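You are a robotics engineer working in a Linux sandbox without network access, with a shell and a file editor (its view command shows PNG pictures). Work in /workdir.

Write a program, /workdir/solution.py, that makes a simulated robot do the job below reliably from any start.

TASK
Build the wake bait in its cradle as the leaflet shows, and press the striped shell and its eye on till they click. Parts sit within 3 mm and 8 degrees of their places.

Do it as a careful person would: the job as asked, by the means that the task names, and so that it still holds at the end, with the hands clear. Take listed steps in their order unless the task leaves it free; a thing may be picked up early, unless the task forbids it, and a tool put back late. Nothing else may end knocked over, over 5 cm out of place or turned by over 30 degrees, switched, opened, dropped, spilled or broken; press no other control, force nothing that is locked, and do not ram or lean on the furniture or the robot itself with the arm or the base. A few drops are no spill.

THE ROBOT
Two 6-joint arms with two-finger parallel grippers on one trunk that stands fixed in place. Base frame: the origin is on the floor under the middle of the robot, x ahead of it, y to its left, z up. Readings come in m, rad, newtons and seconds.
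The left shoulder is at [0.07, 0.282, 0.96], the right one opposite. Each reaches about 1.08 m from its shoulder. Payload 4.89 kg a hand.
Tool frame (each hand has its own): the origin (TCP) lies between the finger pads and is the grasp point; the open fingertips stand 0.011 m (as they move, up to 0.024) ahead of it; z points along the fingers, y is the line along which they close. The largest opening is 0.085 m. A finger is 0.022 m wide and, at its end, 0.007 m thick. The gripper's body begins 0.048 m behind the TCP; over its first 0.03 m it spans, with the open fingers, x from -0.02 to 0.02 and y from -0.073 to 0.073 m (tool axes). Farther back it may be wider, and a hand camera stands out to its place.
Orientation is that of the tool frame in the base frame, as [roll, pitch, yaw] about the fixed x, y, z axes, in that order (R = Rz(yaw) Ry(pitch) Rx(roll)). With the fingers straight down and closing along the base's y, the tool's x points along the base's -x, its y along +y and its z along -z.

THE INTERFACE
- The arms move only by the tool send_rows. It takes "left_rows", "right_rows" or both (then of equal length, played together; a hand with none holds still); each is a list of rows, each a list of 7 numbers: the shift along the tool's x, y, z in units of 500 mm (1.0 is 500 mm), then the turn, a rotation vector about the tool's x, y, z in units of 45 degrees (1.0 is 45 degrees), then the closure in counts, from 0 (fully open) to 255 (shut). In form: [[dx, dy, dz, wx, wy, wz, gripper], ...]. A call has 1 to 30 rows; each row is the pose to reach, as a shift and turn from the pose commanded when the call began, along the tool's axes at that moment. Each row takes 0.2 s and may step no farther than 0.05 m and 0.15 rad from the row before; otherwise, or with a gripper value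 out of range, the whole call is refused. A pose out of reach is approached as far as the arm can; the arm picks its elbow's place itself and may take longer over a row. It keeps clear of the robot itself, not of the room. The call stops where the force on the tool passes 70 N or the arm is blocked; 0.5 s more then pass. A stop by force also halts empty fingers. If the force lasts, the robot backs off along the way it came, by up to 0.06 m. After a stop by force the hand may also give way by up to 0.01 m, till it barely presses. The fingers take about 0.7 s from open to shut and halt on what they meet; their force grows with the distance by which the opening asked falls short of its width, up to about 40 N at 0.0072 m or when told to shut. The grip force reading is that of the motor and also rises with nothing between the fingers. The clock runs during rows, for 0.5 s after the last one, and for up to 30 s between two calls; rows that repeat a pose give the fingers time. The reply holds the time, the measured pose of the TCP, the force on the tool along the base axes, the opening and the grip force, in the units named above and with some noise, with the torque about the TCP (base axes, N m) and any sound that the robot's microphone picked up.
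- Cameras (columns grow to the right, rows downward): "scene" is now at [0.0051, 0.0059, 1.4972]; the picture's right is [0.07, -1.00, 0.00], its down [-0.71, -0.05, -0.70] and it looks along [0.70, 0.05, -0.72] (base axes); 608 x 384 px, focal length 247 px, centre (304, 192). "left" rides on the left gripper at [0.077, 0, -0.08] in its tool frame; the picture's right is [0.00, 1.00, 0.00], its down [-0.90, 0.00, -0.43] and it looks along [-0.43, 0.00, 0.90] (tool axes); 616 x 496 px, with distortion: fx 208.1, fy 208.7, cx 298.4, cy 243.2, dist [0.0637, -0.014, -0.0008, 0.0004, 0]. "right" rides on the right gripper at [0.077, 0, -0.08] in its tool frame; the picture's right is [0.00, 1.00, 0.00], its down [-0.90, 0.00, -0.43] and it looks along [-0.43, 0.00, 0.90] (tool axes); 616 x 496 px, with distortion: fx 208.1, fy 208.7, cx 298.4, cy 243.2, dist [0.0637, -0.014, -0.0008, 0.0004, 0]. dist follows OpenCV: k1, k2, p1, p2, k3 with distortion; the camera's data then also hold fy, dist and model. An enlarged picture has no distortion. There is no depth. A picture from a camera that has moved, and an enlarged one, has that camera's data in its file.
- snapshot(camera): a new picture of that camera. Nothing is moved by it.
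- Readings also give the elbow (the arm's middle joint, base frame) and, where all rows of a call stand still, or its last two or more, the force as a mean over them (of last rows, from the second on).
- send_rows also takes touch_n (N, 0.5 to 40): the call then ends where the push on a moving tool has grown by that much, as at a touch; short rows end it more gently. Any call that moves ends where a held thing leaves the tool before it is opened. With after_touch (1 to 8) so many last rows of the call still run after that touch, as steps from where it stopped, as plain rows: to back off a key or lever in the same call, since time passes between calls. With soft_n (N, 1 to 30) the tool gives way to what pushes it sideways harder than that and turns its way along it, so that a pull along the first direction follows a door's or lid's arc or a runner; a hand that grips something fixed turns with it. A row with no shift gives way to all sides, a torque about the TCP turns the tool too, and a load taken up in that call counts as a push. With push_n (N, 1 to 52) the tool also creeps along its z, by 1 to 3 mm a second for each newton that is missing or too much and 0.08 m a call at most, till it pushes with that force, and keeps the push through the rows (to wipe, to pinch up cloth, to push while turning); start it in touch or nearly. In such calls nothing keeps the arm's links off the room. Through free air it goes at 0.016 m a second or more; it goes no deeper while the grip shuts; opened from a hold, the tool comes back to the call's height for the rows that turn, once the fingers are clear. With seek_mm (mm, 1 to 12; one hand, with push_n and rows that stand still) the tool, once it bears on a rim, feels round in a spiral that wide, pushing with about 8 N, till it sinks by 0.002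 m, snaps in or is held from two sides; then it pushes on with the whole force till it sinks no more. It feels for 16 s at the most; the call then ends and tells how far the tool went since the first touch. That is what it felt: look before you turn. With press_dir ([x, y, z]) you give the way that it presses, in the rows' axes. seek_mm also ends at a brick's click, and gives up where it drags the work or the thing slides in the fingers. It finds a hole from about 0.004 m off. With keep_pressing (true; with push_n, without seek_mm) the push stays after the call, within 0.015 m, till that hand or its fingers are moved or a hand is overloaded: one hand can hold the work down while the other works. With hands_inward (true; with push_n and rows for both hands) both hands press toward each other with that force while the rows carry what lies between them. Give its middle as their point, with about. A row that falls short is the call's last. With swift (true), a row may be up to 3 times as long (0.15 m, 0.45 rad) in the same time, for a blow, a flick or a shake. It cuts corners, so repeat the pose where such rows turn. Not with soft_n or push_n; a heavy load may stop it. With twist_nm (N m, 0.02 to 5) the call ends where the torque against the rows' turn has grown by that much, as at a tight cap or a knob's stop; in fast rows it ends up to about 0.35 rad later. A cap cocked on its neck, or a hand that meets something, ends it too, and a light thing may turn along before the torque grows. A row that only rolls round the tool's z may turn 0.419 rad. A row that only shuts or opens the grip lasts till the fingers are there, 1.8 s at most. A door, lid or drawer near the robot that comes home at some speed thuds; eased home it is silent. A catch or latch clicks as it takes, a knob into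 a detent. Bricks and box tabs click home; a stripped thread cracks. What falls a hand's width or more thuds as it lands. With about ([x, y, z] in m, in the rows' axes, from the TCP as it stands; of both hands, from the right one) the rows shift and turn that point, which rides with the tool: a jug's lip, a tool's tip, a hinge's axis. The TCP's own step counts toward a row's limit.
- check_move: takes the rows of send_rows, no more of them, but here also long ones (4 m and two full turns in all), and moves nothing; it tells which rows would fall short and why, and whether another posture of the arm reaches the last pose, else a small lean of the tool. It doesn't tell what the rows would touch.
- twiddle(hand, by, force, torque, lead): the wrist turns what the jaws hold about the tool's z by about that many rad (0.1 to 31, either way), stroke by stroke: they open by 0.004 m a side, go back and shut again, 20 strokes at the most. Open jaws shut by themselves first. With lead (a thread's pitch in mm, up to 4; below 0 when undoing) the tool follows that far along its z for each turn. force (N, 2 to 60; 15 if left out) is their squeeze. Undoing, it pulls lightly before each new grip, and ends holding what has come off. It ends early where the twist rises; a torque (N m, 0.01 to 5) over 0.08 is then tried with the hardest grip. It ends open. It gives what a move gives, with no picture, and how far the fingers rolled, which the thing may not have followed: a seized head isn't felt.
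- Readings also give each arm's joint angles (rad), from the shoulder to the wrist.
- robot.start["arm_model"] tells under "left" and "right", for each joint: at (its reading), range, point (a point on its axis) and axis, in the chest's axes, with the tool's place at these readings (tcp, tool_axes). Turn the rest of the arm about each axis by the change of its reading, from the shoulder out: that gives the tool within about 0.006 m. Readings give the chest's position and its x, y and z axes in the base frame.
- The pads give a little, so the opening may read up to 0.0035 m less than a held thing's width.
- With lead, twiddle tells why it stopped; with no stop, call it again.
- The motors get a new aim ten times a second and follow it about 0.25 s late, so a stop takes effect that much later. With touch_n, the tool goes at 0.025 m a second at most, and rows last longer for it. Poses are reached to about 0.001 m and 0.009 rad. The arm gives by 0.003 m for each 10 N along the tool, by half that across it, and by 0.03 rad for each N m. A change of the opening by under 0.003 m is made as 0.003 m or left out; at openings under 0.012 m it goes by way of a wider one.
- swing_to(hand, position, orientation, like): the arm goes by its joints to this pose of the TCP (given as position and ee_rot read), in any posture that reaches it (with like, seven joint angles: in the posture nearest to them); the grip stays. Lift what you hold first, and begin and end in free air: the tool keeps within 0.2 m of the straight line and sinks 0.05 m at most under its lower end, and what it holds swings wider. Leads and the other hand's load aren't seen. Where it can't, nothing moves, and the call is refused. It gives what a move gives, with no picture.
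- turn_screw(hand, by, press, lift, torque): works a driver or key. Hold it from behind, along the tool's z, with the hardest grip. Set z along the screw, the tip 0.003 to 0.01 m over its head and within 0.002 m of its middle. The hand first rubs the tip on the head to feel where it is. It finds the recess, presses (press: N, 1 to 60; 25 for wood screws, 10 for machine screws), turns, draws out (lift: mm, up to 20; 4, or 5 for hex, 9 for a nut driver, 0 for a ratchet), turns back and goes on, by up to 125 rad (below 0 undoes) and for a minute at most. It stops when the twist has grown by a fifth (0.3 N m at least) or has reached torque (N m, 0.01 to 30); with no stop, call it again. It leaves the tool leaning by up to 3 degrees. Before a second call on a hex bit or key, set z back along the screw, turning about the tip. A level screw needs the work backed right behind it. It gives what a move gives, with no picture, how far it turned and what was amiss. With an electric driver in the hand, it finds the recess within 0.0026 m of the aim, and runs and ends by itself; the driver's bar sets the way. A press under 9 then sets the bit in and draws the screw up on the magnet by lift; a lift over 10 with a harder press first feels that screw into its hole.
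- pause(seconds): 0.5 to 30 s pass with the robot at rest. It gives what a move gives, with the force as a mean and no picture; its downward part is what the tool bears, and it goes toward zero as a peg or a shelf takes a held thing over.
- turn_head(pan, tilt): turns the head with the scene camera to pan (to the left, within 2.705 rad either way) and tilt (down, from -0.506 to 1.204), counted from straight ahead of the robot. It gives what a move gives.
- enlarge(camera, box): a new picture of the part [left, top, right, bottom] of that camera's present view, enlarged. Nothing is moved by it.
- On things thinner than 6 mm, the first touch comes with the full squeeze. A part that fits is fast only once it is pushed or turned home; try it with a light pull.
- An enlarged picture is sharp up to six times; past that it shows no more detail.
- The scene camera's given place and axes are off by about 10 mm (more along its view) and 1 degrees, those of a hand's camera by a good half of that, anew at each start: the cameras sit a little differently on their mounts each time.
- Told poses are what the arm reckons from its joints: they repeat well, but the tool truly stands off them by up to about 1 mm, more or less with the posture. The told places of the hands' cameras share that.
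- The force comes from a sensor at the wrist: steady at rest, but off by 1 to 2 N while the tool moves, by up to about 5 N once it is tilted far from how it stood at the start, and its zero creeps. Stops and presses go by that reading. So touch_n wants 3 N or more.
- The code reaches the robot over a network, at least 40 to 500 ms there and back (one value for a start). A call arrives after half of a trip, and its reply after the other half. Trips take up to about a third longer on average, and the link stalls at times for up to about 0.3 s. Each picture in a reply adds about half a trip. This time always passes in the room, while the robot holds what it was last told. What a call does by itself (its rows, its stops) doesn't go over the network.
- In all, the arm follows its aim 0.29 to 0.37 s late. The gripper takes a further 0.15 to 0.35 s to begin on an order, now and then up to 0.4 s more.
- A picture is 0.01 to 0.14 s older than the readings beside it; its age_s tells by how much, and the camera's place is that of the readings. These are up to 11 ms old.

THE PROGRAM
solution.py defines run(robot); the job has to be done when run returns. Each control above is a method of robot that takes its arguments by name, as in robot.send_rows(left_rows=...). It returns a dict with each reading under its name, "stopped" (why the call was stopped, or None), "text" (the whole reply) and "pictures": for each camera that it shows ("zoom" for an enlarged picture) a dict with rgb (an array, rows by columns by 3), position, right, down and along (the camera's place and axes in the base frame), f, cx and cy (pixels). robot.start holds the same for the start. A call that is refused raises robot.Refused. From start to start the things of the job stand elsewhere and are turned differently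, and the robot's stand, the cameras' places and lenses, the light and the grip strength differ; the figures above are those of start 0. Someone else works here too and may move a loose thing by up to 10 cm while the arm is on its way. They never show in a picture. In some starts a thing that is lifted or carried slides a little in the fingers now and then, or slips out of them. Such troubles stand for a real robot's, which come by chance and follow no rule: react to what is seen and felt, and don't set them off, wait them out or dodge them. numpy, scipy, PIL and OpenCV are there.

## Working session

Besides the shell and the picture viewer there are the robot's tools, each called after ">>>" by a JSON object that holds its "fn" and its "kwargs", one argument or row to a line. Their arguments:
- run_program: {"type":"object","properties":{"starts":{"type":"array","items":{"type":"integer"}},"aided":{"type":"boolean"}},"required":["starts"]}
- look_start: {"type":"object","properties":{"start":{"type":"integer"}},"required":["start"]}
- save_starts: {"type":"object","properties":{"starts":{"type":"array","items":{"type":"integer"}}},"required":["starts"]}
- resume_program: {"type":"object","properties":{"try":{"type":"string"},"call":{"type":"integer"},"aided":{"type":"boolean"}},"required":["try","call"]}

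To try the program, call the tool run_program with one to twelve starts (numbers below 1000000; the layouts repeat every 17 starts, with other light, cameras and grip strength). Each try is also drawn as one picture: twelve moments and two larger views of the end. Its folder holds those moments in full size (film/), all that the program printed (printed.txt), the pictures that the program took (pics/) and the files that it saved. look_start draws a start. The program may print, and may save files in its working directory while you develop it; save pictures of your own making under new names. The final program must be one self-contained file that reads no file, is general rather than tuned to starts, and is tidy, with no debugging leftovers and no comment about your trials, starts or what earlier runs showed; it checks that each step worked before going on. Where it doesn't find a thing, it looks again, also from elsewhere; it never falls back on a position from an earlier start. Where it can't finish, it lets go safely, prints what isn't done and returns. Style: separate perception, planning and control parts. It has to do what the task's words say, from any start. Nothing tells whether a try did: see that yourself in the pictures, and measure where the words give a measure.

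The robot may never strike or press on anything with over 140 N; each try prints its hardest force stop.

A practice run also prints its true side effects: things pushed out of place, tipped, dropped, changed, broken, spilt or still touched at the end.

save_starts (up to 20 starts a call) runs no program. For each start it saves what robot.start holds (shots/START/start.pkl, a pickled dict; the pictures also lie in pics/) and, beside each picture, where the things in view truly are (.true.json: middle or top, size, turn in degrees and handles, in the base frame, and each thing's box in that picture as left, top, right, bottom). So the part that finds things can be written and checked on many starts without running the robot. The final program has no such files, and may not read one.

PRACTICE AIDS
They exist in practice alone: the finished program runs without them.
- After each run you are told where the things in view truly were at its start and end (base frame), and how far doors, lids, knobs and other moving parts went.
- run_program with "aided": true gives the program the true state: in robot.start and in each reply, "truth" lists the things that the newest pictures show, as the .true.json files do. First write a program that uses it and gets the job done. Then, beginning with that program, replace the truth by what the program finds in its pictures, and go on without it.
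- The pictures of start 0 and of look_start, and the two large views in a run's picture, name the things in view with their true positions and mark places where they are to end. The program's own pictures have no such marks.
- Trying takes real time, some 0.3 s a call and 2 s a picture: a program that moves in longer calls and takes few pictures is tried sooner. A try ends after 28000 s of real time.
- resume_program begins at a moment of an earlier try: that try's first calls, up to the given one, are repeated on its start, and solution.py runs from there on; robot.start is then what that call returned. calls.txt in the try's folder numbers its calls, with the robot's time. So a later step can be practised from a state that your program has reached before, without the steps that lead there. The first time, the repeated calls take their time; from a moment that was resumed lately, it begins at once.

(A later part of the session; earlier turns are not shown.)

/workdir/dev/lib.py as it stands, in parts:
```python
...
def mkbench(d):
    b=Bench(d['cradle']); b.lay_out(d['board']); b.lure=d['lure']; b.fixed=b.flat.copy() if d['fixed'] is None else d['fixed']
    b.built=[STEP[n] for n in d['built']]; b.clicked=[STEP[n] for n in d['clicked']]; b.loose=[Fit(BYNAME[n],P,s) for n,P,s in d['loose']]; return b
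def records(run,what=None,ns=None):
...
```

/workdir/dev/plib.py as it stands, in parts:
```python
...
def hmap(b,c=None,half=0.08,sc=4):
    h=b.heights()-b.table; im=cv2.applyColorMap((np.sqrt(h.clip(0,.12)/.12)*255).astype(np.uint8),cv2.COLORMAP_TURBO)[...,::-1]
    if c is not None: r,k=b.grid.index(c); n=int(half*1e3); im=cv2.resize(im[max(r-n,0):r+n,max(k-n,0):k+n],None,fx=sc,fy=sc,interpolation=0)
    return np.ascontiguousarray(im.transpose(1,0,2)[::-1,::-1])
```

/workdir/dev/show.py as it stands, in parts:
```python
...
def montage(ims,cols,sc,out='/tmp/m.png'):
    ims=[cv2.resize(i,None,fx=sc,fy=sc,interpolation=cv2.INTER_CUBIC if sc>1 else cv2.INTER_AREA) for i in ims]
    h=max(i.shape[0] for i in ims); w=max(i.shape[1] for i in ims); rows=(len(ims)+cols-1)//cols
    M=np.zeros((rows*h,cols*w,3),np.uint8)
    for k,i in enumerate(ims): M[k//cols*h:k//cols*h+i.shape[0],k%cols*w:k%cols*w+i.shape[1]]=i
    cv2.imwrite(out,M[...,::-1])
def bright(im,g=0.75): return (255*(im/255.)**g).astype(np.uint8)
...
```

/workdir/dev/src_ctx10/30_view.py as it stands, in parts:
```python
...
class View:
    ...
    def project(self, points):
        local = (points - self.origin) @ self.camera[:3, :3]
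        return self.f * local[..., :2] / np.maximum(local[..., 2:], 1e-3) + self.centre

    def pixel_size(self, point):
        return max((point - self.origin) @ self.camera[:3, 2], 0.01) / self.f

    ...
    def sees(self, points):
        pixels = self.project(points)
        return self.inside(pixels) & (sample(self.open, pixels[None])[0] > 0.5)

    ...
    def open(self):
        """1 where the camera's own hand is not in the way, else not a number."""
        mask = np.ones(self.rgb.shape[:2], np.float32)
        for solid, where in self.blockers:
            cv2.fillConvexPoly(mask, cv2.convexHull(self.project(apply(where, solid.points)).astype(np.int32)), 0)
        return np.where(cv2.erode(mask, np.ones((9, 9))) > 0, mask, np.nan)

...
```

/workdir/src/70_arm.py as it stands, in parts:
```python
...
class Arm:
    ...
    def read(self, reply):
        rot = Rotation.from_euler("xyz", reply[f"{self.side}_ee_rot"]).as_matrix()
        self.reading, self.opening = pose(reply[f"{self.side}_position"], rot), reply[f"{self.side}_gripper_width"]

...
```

```bash
cd /workdir; echo ---16; grep -n -B14 -A8 "STOPPED" runs/031_start16/trace.txt | cut -c1-220; echo ---23; awk '/BUILT rear ball/{f=1} f{print; c++} c>110{exit}' runs/031_start23/trace.txt | cut -c1-200
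```

```text
---16
262-[ 471   108]    lower touch True F [-1.0, -0.1, 0.9] part-seat [1.75 0.   7.48]
263-[ 474   108]    lower touch True F [-0.7, -0.5, 2.1] part-seat [-1.24  0.11  3.93]
264-[ 475   108]    jaws 56.6 -> 56.9
265-[ 477   108]    fit sits striped shell 0.87 moved [0.4 0.2 2.5] rpy [-1.   2.2  0.4] 
266-[ 477   108] BUILT striped shell
267-[ 477   108] press <striped shell>
268-[ 480   109]    jaws 0.0 -> 0.0
269-[ 482   109]    lower touch True F [0.1, -0.8, 1.2] tip z 21.6
270-[ 483   109]    push (10,) [-0.9, -0.2, 10.4] z 21.5
271-[ 484   109]    push (16,) [-0.5, 0.0, 15.6] z 21.4
272-[ 485   109]    push (24,) [-1.7, 1.2, 24.3] z 21.1
273-[ 486   109]    push (32,) [-0.9, 0.5, 31.0] z 21.0
274-[ 487   109]    push (42,) [-3.3, 1.2, 41.2] z 20.8
275-[ 488   109]    heard snap
276:[ 488   109]    STOPPED stopped in row 3 (left hand): the force on the tool passed its limit at 111 N (the readings are from after the stop); the commanded pose is now the measured one
277-[ 489   109] !! press Surprise the left hand was stopped: stopped in row 3 (left hand): the force on the tool passed its limit at 111 N (the readings are from after the stop); the commanded pose is now the measured o
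278-[ 489   109] take_stock
279-[ 523   114]    large cradle 0.77 [835.2  26.2 764.4] rpy [-0.  -0.  90.2]
280-[ 523   119]    hints e0.48
281-[ 523   119]    missing [] rss 777
282-[ 523   119] press <striped shell>
283-[ 526   119]    jaws 0.0 -> 0.0
284-[ 528   120]    lower touch True F [0.5, -0.3, 1.3] tip z 18.4
---23
[ 551   190] BUILT rear ball
[ 551   191]    plan from_bench lip@[ 781. -222.  767.] (0.35 route[R pick(lean 0/0 yaw 0 w3 o14) put(lean -1/0 yaw 0 w3 o7)])
[ 551   191] pick right lip@[ 781. -222.  767.] (lean 0/0 yaw 0 w3 o14)
[ 552   191]    jaws 14.0 -> 14.4
[ 555   191]    fit approach lip 0.96 moved [0.44 0.44 0.08] TRUE e2.0 t0
[ 558   191]    jaws -2.1 -> 3.2
[ 560   192]    in hand lip 0.83 [-11.8  -1.   25.3] rpy [-172.9   -0.5  -89.7] change [-1.09 -0.99 -2.6 ] [-0.5 -7.1  0.3] TRUE e2.9 t0
[ 560   192]    plan from_hand 1 route[R put(lean 5/0 yaw 0 w3 o7)]
[ 560   192] insert right <diving lip> (lean 5/0 yaw 0 w3 o7)
[ 562   193]    in hand lip 0.89 [-8.9 -1.  27.1] rpy [-165.7   -0.5  -89.2] change [ 2.95 -0.06  1.84] [ 0.  -7.1  0.6] TRUE e1.5 t5
[ 562   193]    plan from_hand 1 route[R put(lean 12/0 yaw 0 w3 o7)]
[ 562   193] insert right <diving lip> (lean 12/0 yaw 0 w3 o7)
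[ 564   193]    in hand lip 0.90 [-9.5 -1.1 26.7] rpy [-165.4   -0.5  -89.2] change [-0.61 -0.03 -0.46] [ 0.1 -0.3 -0. ] TRUE e2.1 t12
[ 565   193]    fit refit_base pocketed shell 0.97 moved [ 1.2 -1.  -0. ] rpy [ 0.8  0.  -0. ] 
[ 569   193]    lower touch True F [-0.9, 0.2, 3.1] part-seat [0.14 0.43 3.28]
[ 572   193]    lower touch True F [-1.1, 0.3, 2.9] part-seat [ 0.13 -0.92  3.12]
[ 576   193]    lower touch True F [-0.1, 0.4, 2.0] part-seat [-0.35  0.89  3.57]
[ 580   193]    lower touch True F [-0.5, -0.5, 2.8] part-seat [-0.42 -1.03  3.53]
[ 586   194]    lower touch True F [-0.4, 0.7, 2.2] part-seat [-0.13  1.18  3.56]
[ 591   194]    lower touch True F [-1.5, -0.2, 2.5] part-seat [0.2  0.22 3.31]
[ 594   194]    lower touch True F [-0.6, -0.3, 2.5] part-seat [-1.    0.66  2.99]
[ 598   194]    lower touch True F [-0.7, 0.8, 2.2] part-seat [ 0.47 -0.19  3.43]
[ 602   194]    lower touch True F [-0.3, 0.1, 2.3] part-seat [-0.8  -0.33  3.5 ]
[ 607   194]    lower touch True F [-0.5, 0.0, 2.5] part-seat [-0.48 -1.84  3.35]
[ 613   194]    lower touch True F [-0.7, 0.2, 2.1] part-seat [-0.23  1.38  3.58]
[ 616   194]    lower touch True F [-0.9, 0.3, 2.2] part-seat [ 0.89 -0.02  3.5 ]
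[ 620   194]    lower touch True F [-0.4, 0.1, 2.2] part-seat [-1.37  0.35  3.67]
[ 622   194] !! insert Trouble the diving lip does not go in
[ 622   194]    plan from_hand 1 route[R put(lean 13/0 yaw 0 w3 o7)]
[ 622   194] insert right <diving lip> (lean 13/0 yaw 0 w3 o7)
[ 624   195]    in hand lip 0.90 [-9.5 -1.1 26.7] rpy [-165.3   -0.4  -89.2] change [-0.01  0.   -0.  ] [ 0.  -0.1 -0. ] TRUE e1.8 t13
[ 625   195]    fit refit_base pocketed shell 0.85 moved [-1.  -0.5 -0. ] rpy [ 0.1  0.  -0.4] 
[ 632   195]    lower touch True F [0.1, 0.8, 1.9] part-seat [-0.32  0.09  3.68]
[ 635   195]    lower touch True F [0.0, 0.4, 2.7] part-seat [-0.37 -0.64  3.71]
[ 638   195]    lower touch True F [0.2, 0.1, 2.3] part-seat [-0.25  0.52  3.34]
[ 641   195]    lower touch True F [-0.6, 0.7, 2.2] part-seat [-0.24 -1.32  3.14]
[ 646   195]    lower touch True F [-1.3, 0.0, 3.2] part-seat [-0.75  1.53  3.13]
[ 649   195]    lower touch True F [-0.1, 0.5, 2.3] part-seat [0.48 0.36 3.48]
[ 653   195]    lower touch True F [0.0, 0.5, 1.9] part-seat [-0.84  0.5   3.51]
[ 657   195]    lower touch True F [-0.4, 0.5, 2.5] part-seat [0.38 0.8  3.32]
[ 661   195]    lower touch True F [-0.4, 0.3, 2.9] part-seat [-0.51  0.06  2.9 ]
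[ 664   195]    lower touch True F [-0.8, 0.4, 2.4] part-seat [-0.15 -1.81  3.79]
[ 668   195]    lower touch True F [-0.6, 0.9, 1.7] part-seat [-0.17  1.11  3.13]
[ 672   195]    lower touch True F [-0.3, 1.1, 2.3] part-seat [0.83 0.15 3.31]
[ 676   195]    lower touch True F [0.3, 0.9, 2.1] part-seat [-1.26  0.74  3.31]
[ 678   195] !! insert Trouble the diving lip does not go in
[ 678   195]    plan from_hand 1 route[R put(lean 14/0 yaw 0 w3 o7)]
[ 678   195] insert right <diving lip> (lean 14/0 yaw 0 w3 o7)
[ 680   196]    in hand lip 0.90 [-9.5 -1.1 26.7] rpy [-165.5   -0.4  -89.2] change [-0.02 -0.   -0.01] [ 0.   0.2 -0. ] TRUE e1.7 t14
[ 681   196]    fit refit_base pocketed shell 0.88 moved [-0.5  0.  -0. ] rpy [ 0.   0.  -0.2] 
[ 688   196]    lower touch True F [-0.5, 0.5, 3.5] part-seat [ 1.01  0.19 10.8 ]
[ 693   196]    lower touch True F [0.2, -0.3, 3.6] part-seat [ 0.18 -1.6  10.11]
[ 698   196]    lower touch True F [-0.3, 0.4, 2.2] part-seat [-0.15  1.57  3.42]
[ 701   196]    lower touch True F [-0.2, -0.3, 3.3] part-seat [ 0.04 -0.91  3.32]
[ 704   196]    lower touch True F [-0.7, 0.6, 2.8] part-seat [-0.37  1.72  3.6 ]
[ 707   196]    lower touch True F [0.0, 0.7, 1.9] part-seat [ 0.25 -0.12  3.32]
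[ 711   196]    lower touch True F [-0.6, 0.6, 2.6] part-seat [-0.55  0.43  3.71]
[ 716   196]    lower touch True F [-0.4, 0.8, 2.6] part-seat [0.3  0.79 3.51]
[ 722   197]    lower touch True F [0.8, 0.1, 2.0] part-seat [-0.97  0.21  3.43]
[ 728   197]    lower touch True F [-0.3, -0.3, 2.7] part-seat [-0.1  -1.62  3.11]
[ 734   197]    lower touch True F [-0.1, 0.5, 2.2] part-seat [-0.3   2.08  3.63]
[ 738   197]    lower touch True F [0.5, 0.6, 2.2] part-seat [1.4  0.09 3.14]
[ 743   197]    lower touch True F [0.4, 0.3, 1.9] part-seat [-1.37  0.16  3.42]
[ 745   197] !! insert Trouble the diving lip does not go in
[ 745   197] set_down right
[ 748   197]    lower touch True F [-0.2, 0.5, 1.0] part-seat [230.53 124.32 -19.94]
[ 749   197]    jaws 9.0 -> 10.0
[ 750   197] find_again lip@[ 876. -143.  764.]
[ 757   198]    fit confirm lip 0.37 moved [-0.8  1.   0.7] rpy [-1.5  2.6 -2.8] TRUE e4.1 t18
[ 757   202]    close [ 876. -143.  764.] lip 0.40/0.98=0.387 [ 877.1 -148.7  762.6] rpy [ -18.     0.5 -179.7] TRUE e1.4 t18
[ 757   203]    plan from_bench lip@[ 877. -149.  763.] (0.42 route[R pick(lean 7/0 yaw -89 w3 o14) put(lean -10/0 yaw 0 w3 o7)])
[ 757   203] pick right lip@[ 877. -149.  763.] (lean 7/0 yaw -89 w3 o14)
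[ 758   203]    jaws 14.0 -> 14.4
[ 760   203]    fit approach lip 0.98 moved [-0.57  0.85  0.45] TRUE e0.9 t18
[ 763   203]    jaws -2.1 -> 3.2
[ 765   203]    in hand lip 0.65 [-11.   -0.4  29. ] rpy [170.1  -0.7 -90.7] change [-0.03 -0.45 -0.03] [-0.7 -0.1 -0.7] TRUE e1.1 t18
[ 765   203]    plan from_hand 1 route[R put(lean -9/0 yaw -1 w3 o7)]
[ 765   203] insert right <diving lip> (lean -9/0 yaw -1 w3 o7)
[ 767   204]    in hand lip 0.83 [-10.9  -0.9  29. ] rpy [170.2  -1.1 -89.5] change [ 0.02 -0.48  0.01] [-0.4 -0.1  1.2] TRUE e1.8 t0
[ 768   204]    fit refit_base pocketed shell 0.89 moved [-1.6  0.7  0.2] rpy [ 0.5  0.1 -0.4] 
[ 774   204]    lower touch False F [0.4, -1.0, 2.9] part-seat [ 0.03  0.02 -0.12]
[ 775   204]    jaws 7.0 -> 6.0
[ 777   204]    fit sits lip 0.96 moved [-0.2 -0.  -0. ] rpy [-1.4  0.2  0.6] TRUE e2.3 t1
[ 777   204] BUILT diving lip
[ 777   204] inspect
[ 784   205]    fit sits pocketed shell 0.94 moved [-0.5  0.   1. ] rpy [ 1.9 -0.2  0. ] 
[ 784   205]    fit sits hanger 0.83 moved [-0.5  0.  -0.9] rpy [ 0.6 -0.   0.3] TRUE e1.7 t2
[ 784   206]    fit sits hanger 0.81 moved [-0.   0.5 -0.9] rpy [ 0.1 -0.9  1.3] TRUE e1.4 t2
[ 784   206]    fit sits hanger 0.86 moved [ 0.1 -0.  -0.7] rpy [-0.1 -1.  -0.2] TRUE e1.0 t2
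[ 784   206]    fit sits hanger 0.88 moved [-0.2 -0.1 -0.7] rpy [-0.9 -0.4 -0.8] TRUE e1.7 t178
[ 784   207]    fit sits slug 0.75 moved [ 0.3 -0.2 -0.7] rpy [-0.6 -0.1  0.1] TRUE e1.7 t2
[ 784   207]    fit sits slug 0.83 moved [-0.1 -0.1 -0.5] rpy [-0.6  0.1 -0. ] TRUE e1.5 t2
[ 784   207]    fit sits slug 0.80 moved [ 0.2  0.3 -0.3] rpy [-1.4  0.6  0.2] TRUE e1.6 t178
[ 784   207]    fit sits ball 0.85 moved [-0.2  0.  -1.3] rpy [-0.1  0.  -0.2] TRUE e1.5 t30
[ 784   207]    fit sits ball 0.91 moved [-0.1  0.1 -1.3] rpy [-0.   0.1  0. ] TRUE e1.9 t27
[ 784   207]    fit sits ball 0.96 moved [-0.   0.1 -1.5] rpy [-0.  0. -0.] TRUE e1.2 t20
[ 784   207]    fit sits lip 0.89 moved [ 0.1  0.9 -1. ] rpy [-3.2  0.3  0.5] TRUE e1.6 t1
[ 784   207]    plan from_bench striped shell@[941. -86. 749.] (3.26 route[R pick(lean 11/0 yaw -92 w50 o61) put(lean 11/2 yaw -90 w50 o54)])
[ 784   208]    plan rake striped shell@[941. -86. 749.] (0.53 (1 (lean -19/0 yaw -2 w70 o70) [-54.   2.   0.]))
[ 784   208] rake right striped shell@[941. -86. 749.] (lean -19/0 yaw -2 w70 o70) [-54.   2.   0.]
[ 785   208]    jaws 70.0 -> 70.0
[ 787   208]    fit approach striped shell 0.87 moved [0.47 0.25 0.43] 
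[ 792   208] find_again striped shell@[887. -84. 750.]
[ 799   209]    fit confirm striped shell 0.16 moved [0.  0.1 0.3] rpy [ 1.1 -0.4 -0.2] 
[ 799   210]    large striped shell 0.86 [895.5 -84.3 749.8] rpy [ -0.9  -0.2 -89.4]
[ 799   210]    plan from_bench striped shell@[896. -84. 750.] (0.49 route[R pick(lean 0/0 yaw 90 w53 o64) put(lean 0/-2 yaw 89 w53 o57)])
[ 799   210] pick right striped shell@[896. -84. 750.] (lean 0/0 yaw 90 w53 o64)
[ 800   210]    jaws 63.8 -> 64.0
[ 803   211]    fit approach striped shell 0.85 moved [ 0.03  0.67 -0.08] 
[ 806   211]    jaws 45.2 -> 52.0
[ 808   211]    in hand striped shell 0.79 [ 7.7 -0.6 22.6] rpy [179.9   0.    0. ] change [ 0.17 -0.63  0.42] [-0.1  0.   0. ] TRUE e9.0 t0
```

```bash
cd /workdir; sed -n 20,75p runs/031_start15/trace.txt | cut -c1-200; grep -n "628\|62[0-9]\. -2[23]" runs/031_start15/trace.txt | cut -c1-200 | head -20
```

```text
[  37     8] take_stock
[  69    11]    large cradle 0.93 [733.5  48.2 761.5] rpy [ -0.5  -0.  103.9]
[  69    12]    large pocketed shell 0.99 [919.7 130.6 766.6] rpy [ -0.8   0.1 -68.7]
[  69    13]    large striped shell 0.77 [889.3 -85.4 748.2] rpy [ -0.2  -0.1 -92.1]
[  69    41]    hints e0.49 h0.46 h0.45 b0.37 h0.35 s0.35 l0.33 s0.32 s0.32 b0.31 b0.27 s0.18 s0.18 s0.14 s0.14 s0.11 s0.10 b0.09 s0.09 s0.09 s0.07 l0.07 l0.06 s0.06 s0.05 s0.05 l0.05 s0.04 s0.03
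[  76    43]    close [ 706. -188.  755.] eye 0.60/0.99=0.591 [ 706.4 -188.4  755.4] rpy [-0.1 -0.4 -3.7] TRUE e0.9 t0
[  82    45]    close [ 944. -135.  757.] hanger 0.55/0.94=0.516 [ 945.1 -135.2  757.9] rpy [   0.     0.  -105.6] TRUE e1.2 t0
[  88    47]    close [ 757. -106.  757.] hanger 0.53/0.92=0.487 [ 757.9 -106.4  757.9] rpy [   0.1    0.  -149.6] TRUE e1.5 t0
[  94    49]    close [719. 205. 767.] ball 0.58/0.81=0.467 [720.1 204.7 766.1] rpy [-1.2 -1.8  0.7] TRUE e1.3 t0
[ 100    51]    close [ 606. -199.  744.] hanger 0.48/0.91=0.437 [ 607.2 -198.9  744.7] rpy [ 90.1  -1.2 108.8] TRUE e0.9 t90
[ 108    53]    close [806. 286. 757.] slug 0.46/0.79=0.361 [806.8 286.3 757.8] rpy [ 0.1  0.  -1.8] TRUE e1.4 t0
[ 115    56]    close [ 728. -220.  768.] lip 0.43/0.73=0.312 [ 728.8 -220.1  766.7] rpy [ -0.1   0.1 -90. ] TRUE e1.8 t0
[ 121    57]    close [797. 215. 757.] slug 0.43/0.85=0.363 [797.5 215.2 757.9] rpy [-0.1  0.1 -9.8] TRUE e1.7 t0
[ 127    59]    close [826. 253. 756.] slug 0.44/0.81=0.358 [826.6 252.2 757.9] rpy [-0.   0.1 -3.8] TRUE e1.6 t0
[ 133    61]    close [769. 204. 767.] ball 0.56/0.84=0.473 [769.5 204.3 765.8] rpy [-1.6 -2.4 -0.9] TRUE e2.0 t0
[ 139    62]    close [669. 204. 768.] ball 0.56/0.75=0.420 [669.5 204.4 765.6] rpy [5.2 6.6 0.2] TRUE e2.2 t0
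[ 139    64]    hints h0.39 h0.08
[ 145    67]    close [ 943. -125.  772.] hanger 0.56/0.93=0.521 [ 944.2 -135.6  757.4] rpy [  -0.1    0.  -105.8] TRUE e2.2 t0
[ 203    76]    large cradle 0.86 [733.9  47.3 763.3] rpy [ -0.1  -0.2 103.8]
[ 203    77]    large pocketed shell 0.99 [920.  130.6 766.4] rpy [ -1.5   0.1 -68.7]
[ 203    78]    large striped shell 0.83 [ 850.8 -143.4  748.2] rpy [ -0.4  -0.  -95.4]
[ 203   102]    hints h0.47 h0.47 e0.44 s0.33 h0.33 b0.32 s0.32 b0.28 l0.27 s0.24 s0.24 s0.22 s0.15 s0.14 s0.12 s0.10 l0.08 s0.07 s0.06 l0.06 l0.05 s0.05 s0.05 s0.04 s0.04 s0.04 s0.04 s0.04 s0.03
[ 209   103]    close [669. 206. 770.] ball 0.57/0.78=0.443 [670.6 204.8 765.1] rpy [ 5.6  0.4 -4.4] TRUE e1.9 t0
[ 215   105]    close [721. 204. 759.] ball 0.56/0.81=0.457 [720.1 204.7 765.5] rpy [-6.8  7.7  5.2] TRUE e1.8 t0
[ 215   107]    hints h0.10 h0.05
[ 215   107]    missing [('hanger', 1)] rss 585
[ 215   108]    plan from_bench pocketed shell@[920. 131. 766.] (0.28 route[L pick(lean 0/-1 yaw -68 w53 o64) put(lean 0/0 yaw -76 w53 o57)])
[ 215   108] pick left pocketed shell@[920. 131. 766.] (lean 0/-1 yaw -68 w53 o64)
[ 216   108]    jaws 63.8 -> 64.4
[ 219   108]    fit approach pocketed shell 0.99 moved [0.34 0.08 0.14] 
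[ 222   108]    jaws 45.2 -> 52.4
[ 224   109]    in hand pocketed shell 0.98 [-7.7  0.1 10.2] rpy [-179.6   -0.1 -179.7] change [-0.02  0.12  0.28] [-0.4  0.1  0.3] TRUE e9.0 t1
[ 224   109]    plan from_hand 0 route[L put(lean 0/0 yaw -75 w53 o57)]
[ 224   109] insert left <pocketed shell> (lean 0/0 yaw -75 w53 o57)
[ 226   109]    in hand pocketed shell 0.98 [-7.8  0.1 10.2] rpy [-179.5   -0.  -179.7] change [-0.01  0.01 -0.01] [-0.1 -0.1 -0. ] TRUE e9.1 t1
[ 227   109]    fit refit_base cradle 1.00 moved [-0.2  0.4  0.1] rpy [-0.1  0.  -0. ] 
[ 230   110]    lower touch True F [-1.0, 0.2, 1.4] part-seat [ 0.03 -0.15  0.32]
[ 231   110]    jaws 56.8 -> 56.3
[ 233   110]    fit sits pocketed shell 0.98 moved [ 0.3 -0.3  0.7] rpy [0.9 0.1 0.2] 
[ 233   110] BUILT pocketed shell
[ 233   110]    plan from_bench hanger@[ 758. -106.  757.] (0.28 route[L pick(lean 0/0 yaw 60 w10 o21) put(lean 0/0 yaw -46 w10 o14)])
[ 233   110] pick left hanger@[ 758. -106.  757.] (lean 0/0 yaw 60 w10 o21)
[ 234   111]    jaws 21.0 -> 21.6
[ 236   111]    fit approach hanger 0.92 moved [-0.42  0.16  0.11] TRUE e2.0 t0
[ 239   111]    jaws 4.5 -> 10.1
[ 241   111]    in hand hanger 0.98 [ 2.6  0.1 27.2] rpy [-179.6    0.    28.1] change [-0.55  0.06  0.2 ] [ 0.3  0.2 -1.9] TRUE e1.2 t0
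[ 241   111]    plan from_hand 0 route[L put(lean 0/1 yaw -48 w10 o14)]
[ 241   111] insert left <nose hanger> (lean 0/1 yaw -48 w10 o14)
[ 243   112]    in hand hanger 0.98 [ 2.7  0.  27.1] rpy [-179.8   -0.8   28. ] change [ 0.1  -0.04 -0.11] [ 0.2 -0.8 -0.1] TRUE e1.5 t1
[ 244   112]    fit refit_base pocketed shell 0.92 moved [ 0.1 -0.4  0.5] rpy [1.5 0.2 0.1] 
[ 249   112]    lower touch False F [-0.5, -0.4, 1.1] part-seat [ 0.11 -0.85 -0.95]
[ 250   112]    jaws 14.0 -> 14.0
[ 252   112]    fit sits hanger 0.82 moved [ 0.3  0.5 -1.4] rpy [-0.7  0.3 -2.2] TRUE e1.5 t2
[ 252   112] BUILT nose hanger
[ 252   113]    plan from_bench hanger@[ 945. -135.  757.] (1.43 route[R pick(lean -10/0 yaw -30 w10 o21) put(lean -9/1 yaw -91 w10 o14)])
[ 252   113] pick right hanger@[ 945. -135.  757.] (lean -10/0 yaw -30 w10 o21)
```

```bash
cd /workdir; for r in runs/031_start*; do echo "$r: $(awk '/insert .*striped shell>/{f=1} /BUILT|!!|find_again/{f=0} f&&/lower/{printf "%s ", $0}' $r/trace.txt | sed 's/\[ *[0-9]* *[0-9]*\] *lower touch//g; s/part-seat//g; s/  */ /g' | cut -c1-500)"; done; echo LIP; for r in runs/02[789]_start* runs/031_start1*; do echo "$r: $(awk '/insert .*lip>/{f=1} /BUILT|!!|find_again/{f=0} f&&/lower/{printf "%s ", $0}' $r/trace.txt | sed 's/\[ *[0-9]* *[0-9]*\] *lower touch//g; s/part-seat//g; s/F \[[^]]*\]//g; s/  */ /g' | cut -c1-400)"; done; echo PUSH; for r in runs/02[789]_start* runs/031_start*; do echo "$r: $(grep -E "push \(|heard|tip z|press" $r/trace.txt | sed 's/\[ *[0-9]* *[0-9]*\] *//; s/lower touch.*tip//; s/push (\([0-9]*\),) \[[^]]*\] z/\1N/; s/press//' | tr '\n' ' ' | sed 's/  */ /g'| cut -c1-330)"; done
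cat > /tmp/a.py <<'E'
exec(open('/workdir/dev/plib.py').read())
run='031_start15'; ims=[]; c=np.array([0.628,-0.229,0.752])
for r in records(run,['sweep']):
    b=mkbench(r['after']); ims.append(hmap(b,c,0.06,4))
    V=sorted([v for v in r['views'] if v.sees(c[None])[0]],key=lambda v:np.linalg.norm(v.origin-c))[:3]
    for v in V:
        u=v.project(c).astype(int); n=int(0.05/v.pixel_size(c)); im=cv2.getRectSubPix(bright(v.rgb),(2*n,2*n),tuple(map(float,u))); ims.append(cv2.resize(im,(480,480),interpolation=cv2.INTER_CUBIC))
    print(r['n'],len(V),[t for t in r['truth'] if 'hanger' in t['name'] and t['centre'][0]<0.64])
    if len(ims)>6: break
montage([cv2.resize(i,(480,480)) for i in ims],4,0.8)
E
python3 /tmp/a.py
```

```text
runs/031_start11:  False F [-0.8, -0.1, 4.1] [-0.42 0.38 0.27] 
runs/031_start13:  False F [0.3, 0.3, 1.1] [-0.23 0.03 -1.24] 
runs/031_start14:  False F [0.2, 0.1, 4.1] [ 0.47 0.03 -0.2 ] 
runs/031_start15: 
runs/031_start16:  True F [-0.8, -0.4, 1.7] [0.07 0.27 7.31] True F [-1.0, -0.1, 0.9] [1.75 0. 7.48] True F [-0.7, -0.5, 2.1] [-1.24 0.11 3.93] 
runs/031_start23:  False F [0.2, -0.7, 2.0] [ 0.45 0.05 -1.54] 
LIP
runs/027_start0: 
runs/027_start10:  True [-0.59 0.79 8.09] True [-0.36 -0.69 1.73] 
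runs/027_start2:  False [-0.2 0.03 -0.84] 
runs/027_start3: 
runs/027_start4: 
runs/027_start5: 
runs/028_start0:  False [ 0.17 -0.05 -1.62] 
runs/028_start3: 
runs/028_start4:  False [ 0.19 0.04 -1.72] 
runs/028_start5: 
runs/028_start7:  True [-0.02 0.21 4.72] True [-0.62 -0.54 4.55] False [-0.2 0.98 -1.25] 
runs/028_start8:  True [-0.29 0.09 2.72] True [ 0.11 -0.61 4.52] False [-0.12 1.1 -0.5 ] 
runs/029_start11: 
runs/029_start12:  True [ 0.21 -0.16 0.91] 
runs/029_start3:  False [ 0.17 0.01 -1.04] 
runs/029_start5:  False [-0.12 -0.12 -2.72] 
runs/029_start6:  False [-0.29 -0.4 0.31] 
runs/029_start9:  True [-1.04 0.58 2.15] 
runs/031_start11:  False [ 0.11 -0.43 -2.06] 
runs/031_start13:  False [ 0.13 -0.07 -2.55] 
runs/031_start14:  True [-0.16 0.01 3.37] True [-0.61 -1.04 3.29] True [-0.3 0.07 3.37] True [ 0.37 -1.52 3.42] True [0.12 1.54 3.98] False [ 0.79 -0.85 -2.03] 
runs/031_start15: 
runs/031_start16:  False [ 0.26 0. -1.46] 
PUSH
runs/027_start0: 
runs/027_start10:  <striped shell> z 19.4 10N 19.2 16N 19.1 24N 18.3 heard snap 32N 17.8 <eye> z 25.7 heard snap 10N 23.9 
runs/027_start2:  <striped shell> z 18.8 10N 18.6 16N 18.7 24N 18.7 32N 18.6 heard snap 42N 17.6 <eye> z 26.3 10N 24.5 heard snap 16N 22.8 
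runs/027_start3: 
runs/027_start4: 
runs/027_start5: 
runs/028_start0:  <striped shell> z 18.7 10N 18.6 16N 18.5 24N 18.4 heard snap 32N 17.5 <eye> z 25.8 heard snap 10N 24.3 
runs/028_start3: 
runs/028_start4:  <striped shell> z 19.1 10N 18.9 16N 18.7 heard snap 24N 17.5 <eye> z 26.2 heard snap 10N 23.8 
runs/028_start5: 
runs/028_start7:  <striped shell> z 18.4 10N 18.2 16N 18.1 24N 18.2 heard snap 32N 17.1 <eye> z 25.6 heard snap 10N 23.2 
runs/028_start8:  <striped shell> z 18.8 10N 18.6 16N 18.7 24N 18.4 heard snap 32N 17.7 <eye> z 25.9 10N 23.6 heard snap 16N 22.6 
runs/029_start11: 
runs/029_start12:  <striped shell> z 18.7 10N 18.4 16N 18.3 heard snap 24N 17.2 <eye> z 25.7 heard snap 10N 22.8 
runs/029_start3: 
runs/029_start5:  <striped shell> z 17.4 10N 17.3 16N 17.3 heard snap 24N 16.4 heard thud <eye> z 25.5 heard snap 10N 23.8 
runs/029_start6:  <striped shell> z 18.6 10N 18.2 16N 18.2 24N 17.9 heard snap 32N 17.4 <eye> z 26.3 10N 23.7 heard snap 16N 22.4 
runs/029_start9:  <striped shell> z 18.2 10N 18.0 16N 18.2 24N 17.3 heard snap 32N 16.8 <eye> z 25.8 heard snap 10N 23.1 
runs/031_start11:  <striped shell> z 18.4 10N 18.3 16N 18.2 24N 18.3 heard snap 32N 17.4 <eye> z 26.0 heard snap 10N 23.8 
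runs/031_start13:  <striped shell> z 17.6 10N 17.3 16N 17.2 heard snap 24N 16.1 <eye> z 24.9 heard snap 10N 22.3 
runs/031_start14:  <striped shell> z 17.8 10N 17.6 16N 17.8 heard snap 24N 16.4 <eye> z 25.0 10N 22.7 heard snap 16N 21.8 
runs/031_start15: 
runs/031_start16:  <striped shell> z 21.6 10N 21.5 16N 21.4 24N 21.1 32N 21.0 42N 20.8 heard snap !! Surprise the left hand was stopped: stopped in row 3 (left hand): the force on the tool passed its limit at 111 N (the readings are from after the stop); the commanded pose is now the measured one <striped shell> z 18.4 10N 18.2 <eye> z 26.0 heard
runs/031_start23:  <striped shell> z 18.2 10N 18.1 16N 18.2 24N 18.1 heard snap 32N 17.0 <eye> heard snap z 23.8 10N 22.8 
69 3 [{'name': 'hook hanger', 'centre': [0.604, -0.187, 0.745], 'size': [0.034, 0.01, 0.018], 'yaw': 109.0, 'tilt': 90, 'foot_top_z': [0.74, 0.75]}, {'name': 'hook hanger', 'centre': [0.628, -0.229, 0.752], 'size': [0.034, 0.01, 0.018], 'yaw': 10.0, 'tilt': 90, 'foot_top_z': [0.738, 0.766]}]
203 3 [{'name': 'hook hanger', 'centre': [0.604, -0.187, 0.745], 'size': [0.034, 0.01, 0.018], 'yaw': 109.0, 'tilt': 90, 'foot_top_z': [0.74, 0.75]}, {'name': 'hook hanger', 'centre': [0.628, -0.229, 0.752], 'size': [0.034, 0.01, 0.018], 'yaw': 10.0, 'tilt': 90, 'foot_top_z': [0.738, 0.766]}]
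```

View /tmp/m.png

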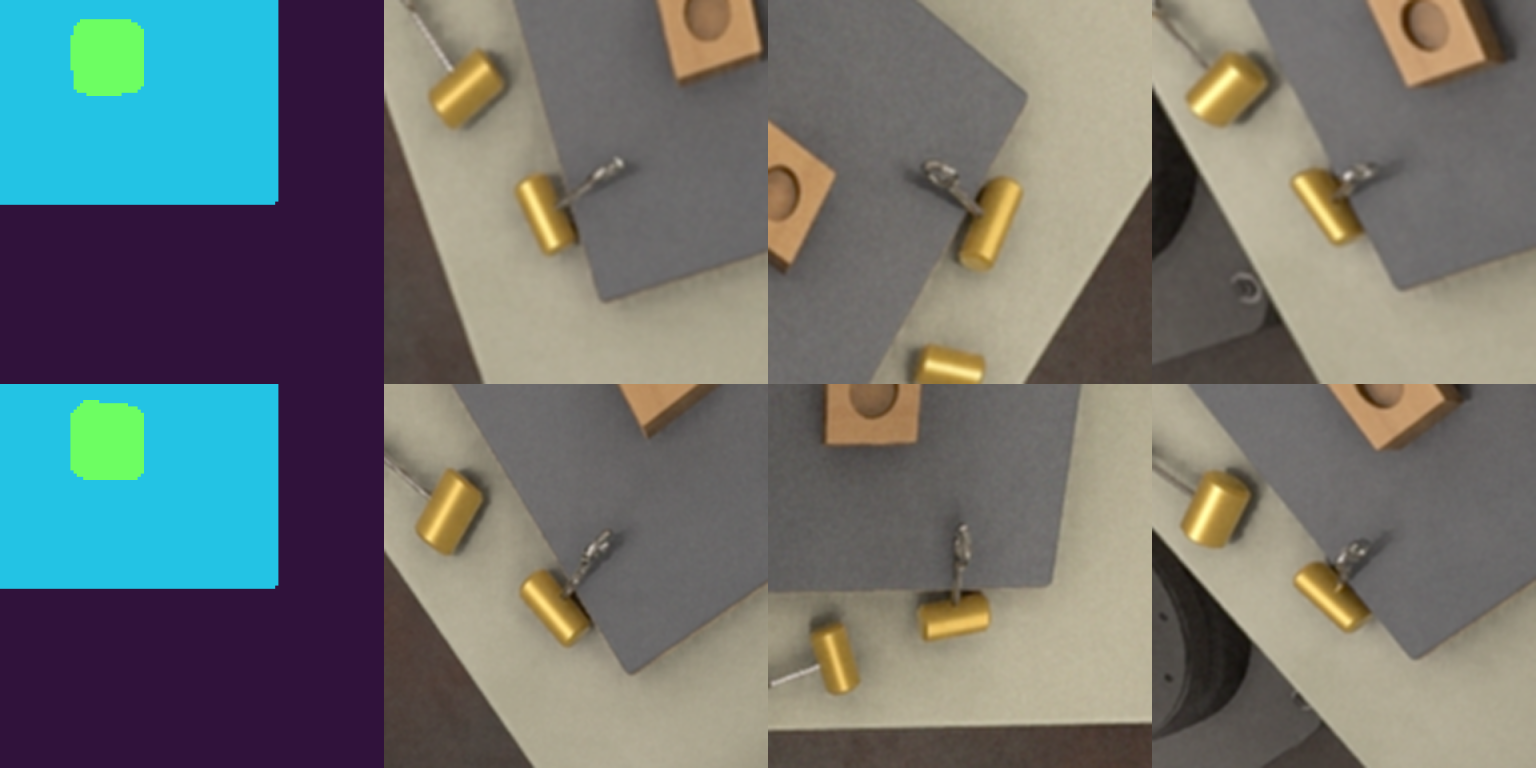

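```bash
cd /workdir; ls; wc -l src/*.py; ls runs | tail -20; ls dev
```

```text
dev
pics
runs
shots
solution.py
src
start0
   146 src/10_head.py
    76 src/15_solid.py
    73 src/20_hand.py
   130 src/25_kit.py
   126 src/30_view.py
   174 src/34_fit.py
    68 src/36_bench.py
   198 src/38_parts.py
   166 src/40_world.py
   159 src/50_kin.py
   174 src/55_grips.py
   302 src/58_routes.py
   129 src/70_arm.py
    58 src/80_crew.py
   239 src/82_survey.py
   197 src/86_fitter.py
   116 src/90_job.py
  2531 total
027_start5
028_start0
028_start3
028_start4
028_start5
028_start7
028_start8
029_start11
029_start12
029_start3
029_start5
029_start6
029_start9
030_start3
031_start11
031_start13
031_start14
031_start15
031_start16
031_start23
base0.py
base1.py
bench0.pkl
bench10.pkl
bench11.pkl
bench13.pkl
bench16.pkl
bench2.pkl
bench3.pkl
bench5.pkl
bench6.pkl
bench7.pkl
bench8.pkl
benches.py
boards.pkl
build.py
c1.py
caldata.pkl
close0.pkl
close10.pkl
close11.pkl
close13.pkl
close16.pkl
close2.pkl
close3.pkl
close5.pkl
close6.pkl
close7.pkl
close8.pkl
data.py
e1.py
e2.py
e3.py
ed.py
fits.py
fl.py
harvest.py
lib.py
mc.py
meas.py
mkbench.py
mont.py
off.py
old_src
plib.py
recal.pkl
recal.py
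record.py
replay.py
show.py
src_ctx10
src_ctx4
src_ctx5
src_ctx7
src_ctx8
src_ctx9
state1.pkl
trace.py
truths.py
v.py
wrap.py
x0.py
x1.py
x10.py
x11.py
x12.py
x2.py
x3.py
x4.py
x5.py
x6.py
x7.py
x8.py
x9.py
y1.py
```

```bash
cd /workdir; cat src/86_fitter.py
```

```text
# ======================================================================================
# Control: handling the parts
# ======================================================================================

def span_for(shape):
    """The width of a picture that shows a part well."""
    return max(0.06, 1.2 * shape.size)


def squeezed(width):
    """The opening to ask for that grips a width firmly."""
    return 0.95 * width - 5 * MM


class Fitter:
    """Picks parts up, passes them on, puts them in and presses them home, and checks each of these."""

    # Offsets at which a part is tried, the first measure toward the camera, whose sight is least sure that way.
    SEARCH = 0.7 * MM * np.array([(0, 0), (1, 0), (-1, 0), (2, 0), (-2, 0), (0.5, 1), (-0.5, -1), (-0.5, 1), (0.5, -1),
                                  (3, 0), (-3, 0), (0, 2), (0, -2)])
    PUSHES = (10, 16, 24, 32, 42, 52)

    def __init__(self, crew, surveyor):
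        self.crew, self.surveyor, self.bench, self.planner = crew, surveyor, crew.bench, crew.planner

    def approach(self, arm, part, stance):
        """Hover over a loose part and take a last look at it; returns the stance's pose corrected by that look."""
        lift = shift(z=self.planner.headroom(self.crew.arms.index(arm), part, stance))
        self.planner.shunned.append(stance.tool)
        arm.jaws(stance.opening)
        self.crew.travel(arm, shift(z=7 * MM) @ lift @ stance.tool)
        part.support = 0
        view = arm.look(place(part.pose), span_for(part.shape))
        seen = fit(part.shape, part.pose, [view], (3, 1.5, 0.8, 0.5), (2.5, 2.5, 0.7, 2, 2, 4), self.bench.blockers())
        if seen.support < SEEN or distance(seen.pose, part.pose) > 4 * MM:
            raise Trouble(f"the {part.shape.name} is not where it was")
        goal, part.pose = seen.pose @ inv(part.pose) @ stance.tool, seen.pose
        arm.glide(lift @ goal)
        return goal

    @staticmethod
    def reach_in(arm, goal):
        if arm.feel(goal, 2 * MM) and distance(arm.tool, goal) > 2.5 * MM:
            raise Trouble(f"something is in the way of the {arm.side} hand")

    @staticmethod
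    def close_on(arm, stance):
        arm.jaws(squeezed(stance.width))
        narrowest = (stance.width + max(squeezed(stance.width), 0)) / 2
        if not narrowest < arm.opening < stance.width + 3 * MM:
            amiss = "nothing" if arm.opening <= narrowest else "something too wide"
            arm.jaws(stance.opening)
            raise Trouble(f"the {arm.side} hand closed on {amiss}")

    def pick(self, arm, part, stance):
        """Grip a part and lift it; for a flat one the fingertips go right down onto what it lies on.

        A shell's roll is hard to see, so one that does not lie on the bare board is only lifted to be laid there.
        """
        goal = self.approach(arm, part, stance)
        flat = np.ptp(apply(part.pose, part.shape.bulk)[:, 2]) < 6 * MM
        tries = int(self.bench.lies_flat(part)) if part.shape in SHELLS else Load.tries
        with arm.dipping():
            self.reach_in(arm, shift(z=-2 * MM * flat) @ goal)
            self.close_on(arm, stance)
            self.bench.loose.remove(part)
            held = shift(*place(inv(arm.tool) @ goal) * [1, 0, 1]) @ inv(goal) @ part.pose
            arm.load = Load(part.shape, held, stance.width, tries)
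            arm.rise_to(goal[2, 3] + 0.035)
        self.regard(arm)
        self.planner.shunned.pop()

    @staticmethod
    def regard(arm, depth_slack=1.0):
        """Look how the part sits in the hand; returns whether it has stayed as it was."""
        load = arm.load
        view = arm.look(place(arm.tool @ load.held), span_for(load.shape))
        found = in_hand(load.shape, load.held, arm.tool, view, depth_slack)
        if found.support < 0.35:
            load.tries -= 1
            raise Trouble(f"the {load.shape.name} is not to be seen in the {arm.side} hand")
        before, load.held = load.held, inv(arm.tool) @ found.pose
        return np.linalg.norm(apply(before, load.shape.bulk) - apply(load.held, load.shape.bulk), axis=1).max() < 2.5 * MM

    def let_go(self, arm, opening, at):
        """Open the hand; until it is seen, the part counts as lying at the given pose."""
        shape, arm.load = arm.load.shape, None
        self.bench.add(Fit(shape, at, 0))
        arm.jaws(opening)
        return self.bench.loose[-1]

    def write_off(self, arm):
        """Note that what a hand held has fallen down."""
        if arm.load:
            shape, at, arm.load = arm.load.shape, arm.tool @ arm.load.held, None
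            floor = self.bench.ground()[self.bench.grid.index(place(at))]
            self.bench.add(Fit(shape, shift(z=floor - lowest(shape, at)) @ at, 0))

    def set_down(self, arm):
        stance = self.planner.aside(self.crew.arms.index(arm), arm.tool, arm.load)
        if stance is None:
            raise Trouble(f"there is no room to set the {arm.load.shape.name} down")
        self.crew.travel(arm, shift(z=0.035) @ stance.tool)
        with arm.dipping():
            arm.lower(0.041, 1.5 * MM)
            self.let_go(arm, stance.opening, arm.tool @ arm.load.held)

    def rake(self, arm, part, stance, pull):
        """Draw a shell along with the fingertips."""
        goal = self.approach(arm, part, stance)
        with arm.dipping(7 * MM):
            self.reach_in(arm, goal)
            part.pose = pose(pull) @ part.pose
            arm.feel(pose(pull) @ goal, 3 * MM, 12)
            arm.glide(pose(-3 * MM * unit(pull)) @ arm.tool)

    def drag(self, arm, part, stance, move):
        """Slide a part along under the fingertips."""
        goal = self.approach(arm, part, stance)
        arm.jaws(stance.width)
        with arm.dipping(7 * MM):
            if arm.feel(shift(z=-6 * MM) @ goal, MM) and distance(arm.tool, goal) < 6 * MM:
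                part.pose = pose(move) @ part.pose
                arm.wipe(move, 5)

    def hand_over(self, giver, route):
        taker, load = self.crew.partner(giver), giver.load
        giving, taking = self.planner.meeting(route)
        self.crew.travel(giver, giving.tool)
        if not self.regard(giver):
            return
        load.tries -= 1
        grip, part = route.handover[1].tool, giver.tool @ load.held
        taker.jaws(taking.opening)
        self.crew.travel(taker, part @ grip @ shift(z=-BACK_OFF), alone=False)
        try:
            taker.glide(part @ grip @ shift(z=-0.025))
            view = taker.look(place(part), span_for(load.shape))
            seen = fit(load.shape, part, [view], (2.4, 1.2, 0.6), (1.2, 1.2, 1.2, 1, 1, 1), hand_solids(giver.tool, giver.opening))
            part = seen.pose if seen.support > SEEN else part
            taker.line_up(part @ grip @ shift(z=-0.02), tip_reach(taking.width) * Z[None])
            self.reach_in(taker, taker.tool @ shift(z=0.02))
            self.close_on(taker, taking)
            giver.load, taker.load = None, Load(load.shape, inv(grip), taking.width, load.tries + 1)
            giver.jaws(giving.opening)
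        finally:
            empty = taker if giver.load else giver
            empty.glide(empty.tool @ shift(z=-BACK_OFF), 0.008)
        self.regard(taker, depth_slack=3)

    def insert(self, arm, step, stance):
        bench, load = self.bench, arm.load
        placing = inv(bench.seat(step)) @ stance.part
        self.crew.travel(arm, self.planner.lookout(self.crew.arms.index(arm), step, stance))
        if not self.regard(arm):
            return
        self.surveyor.refit_base(arm, step)
        load.tries -= 1
        seat = bench.seat(step)
        goal = seat @ placing @ inv(load.held)
        arm.glide(shift(z=arm.tool[2, 3] - goal[2, 3]) @ goal, 0.02)
        with arm.dipping():
            self.seek(arm, step, goal, placing[2, 3])
            part = self.let_go(arm, stance.opening, seat @ pose(rot=placing[:3, :3]))
        if self.surveyor.sits(step, part.pose, [arm.look(place(seat), span_for(step.shape))]):
            bench.build(step, part)

    def seek(self, arm, step, goal, lift):
        """Lower a part into its seat, which lies by the lift under its goal; where it stalls, try a little to the side."""
        seat = self.bench.seat(step)
        points = apply(inv(goal) @ shift(z=lift) @ seat, LEADING_POINTS[step.shape])
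        above = shift(z=step.entry + 2.5 * MM - lift) @ goal
        arm.glide(above, 0.006)
        for offset in self.SEARCH[:9 if step.shape in SHELLS else None]:
            arm.line_up(pose(level(goal)[:3, :2] @ offset) @ above, points)
            arm.lower(round(arm.tool[2, 3] - goal[2, 3] + (0.5 if step.drop else 2) * MM, 3), MM, step.push)
            if arm.tool[2, 3] - goal[2, 3] + lift < step.sunk:
                return
            arm.rise_to(above[2, 3])
        raise Trouble(f"the {step.name} does not go in")

    def press(self, step):
        """Press a part home with the shut fingertips, harder and harder until it clicks."""
        hand, tool = self.planner.pressing(apply(self.bench.seat(step) @ inv(step.seat), step.crown))
        arm = self.crew.arms[hand]
        self.crew.travel(arm, shift(z=0.025) @ tool)
        arm.jaws(0)
        with arm.dipping():
            arm.glide(shift(z=6 * MM) @ tool)
            for newtons in self.PUSHES if arm.lower(11 * MM, MM) else ():
                arm.push(newtons)
                if self.crew.heard_click():
                    return self.bench.clicked.append(step)
        self.bench.doubt(step)
        raise Trouble(f"the {step.name} does not click")
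```

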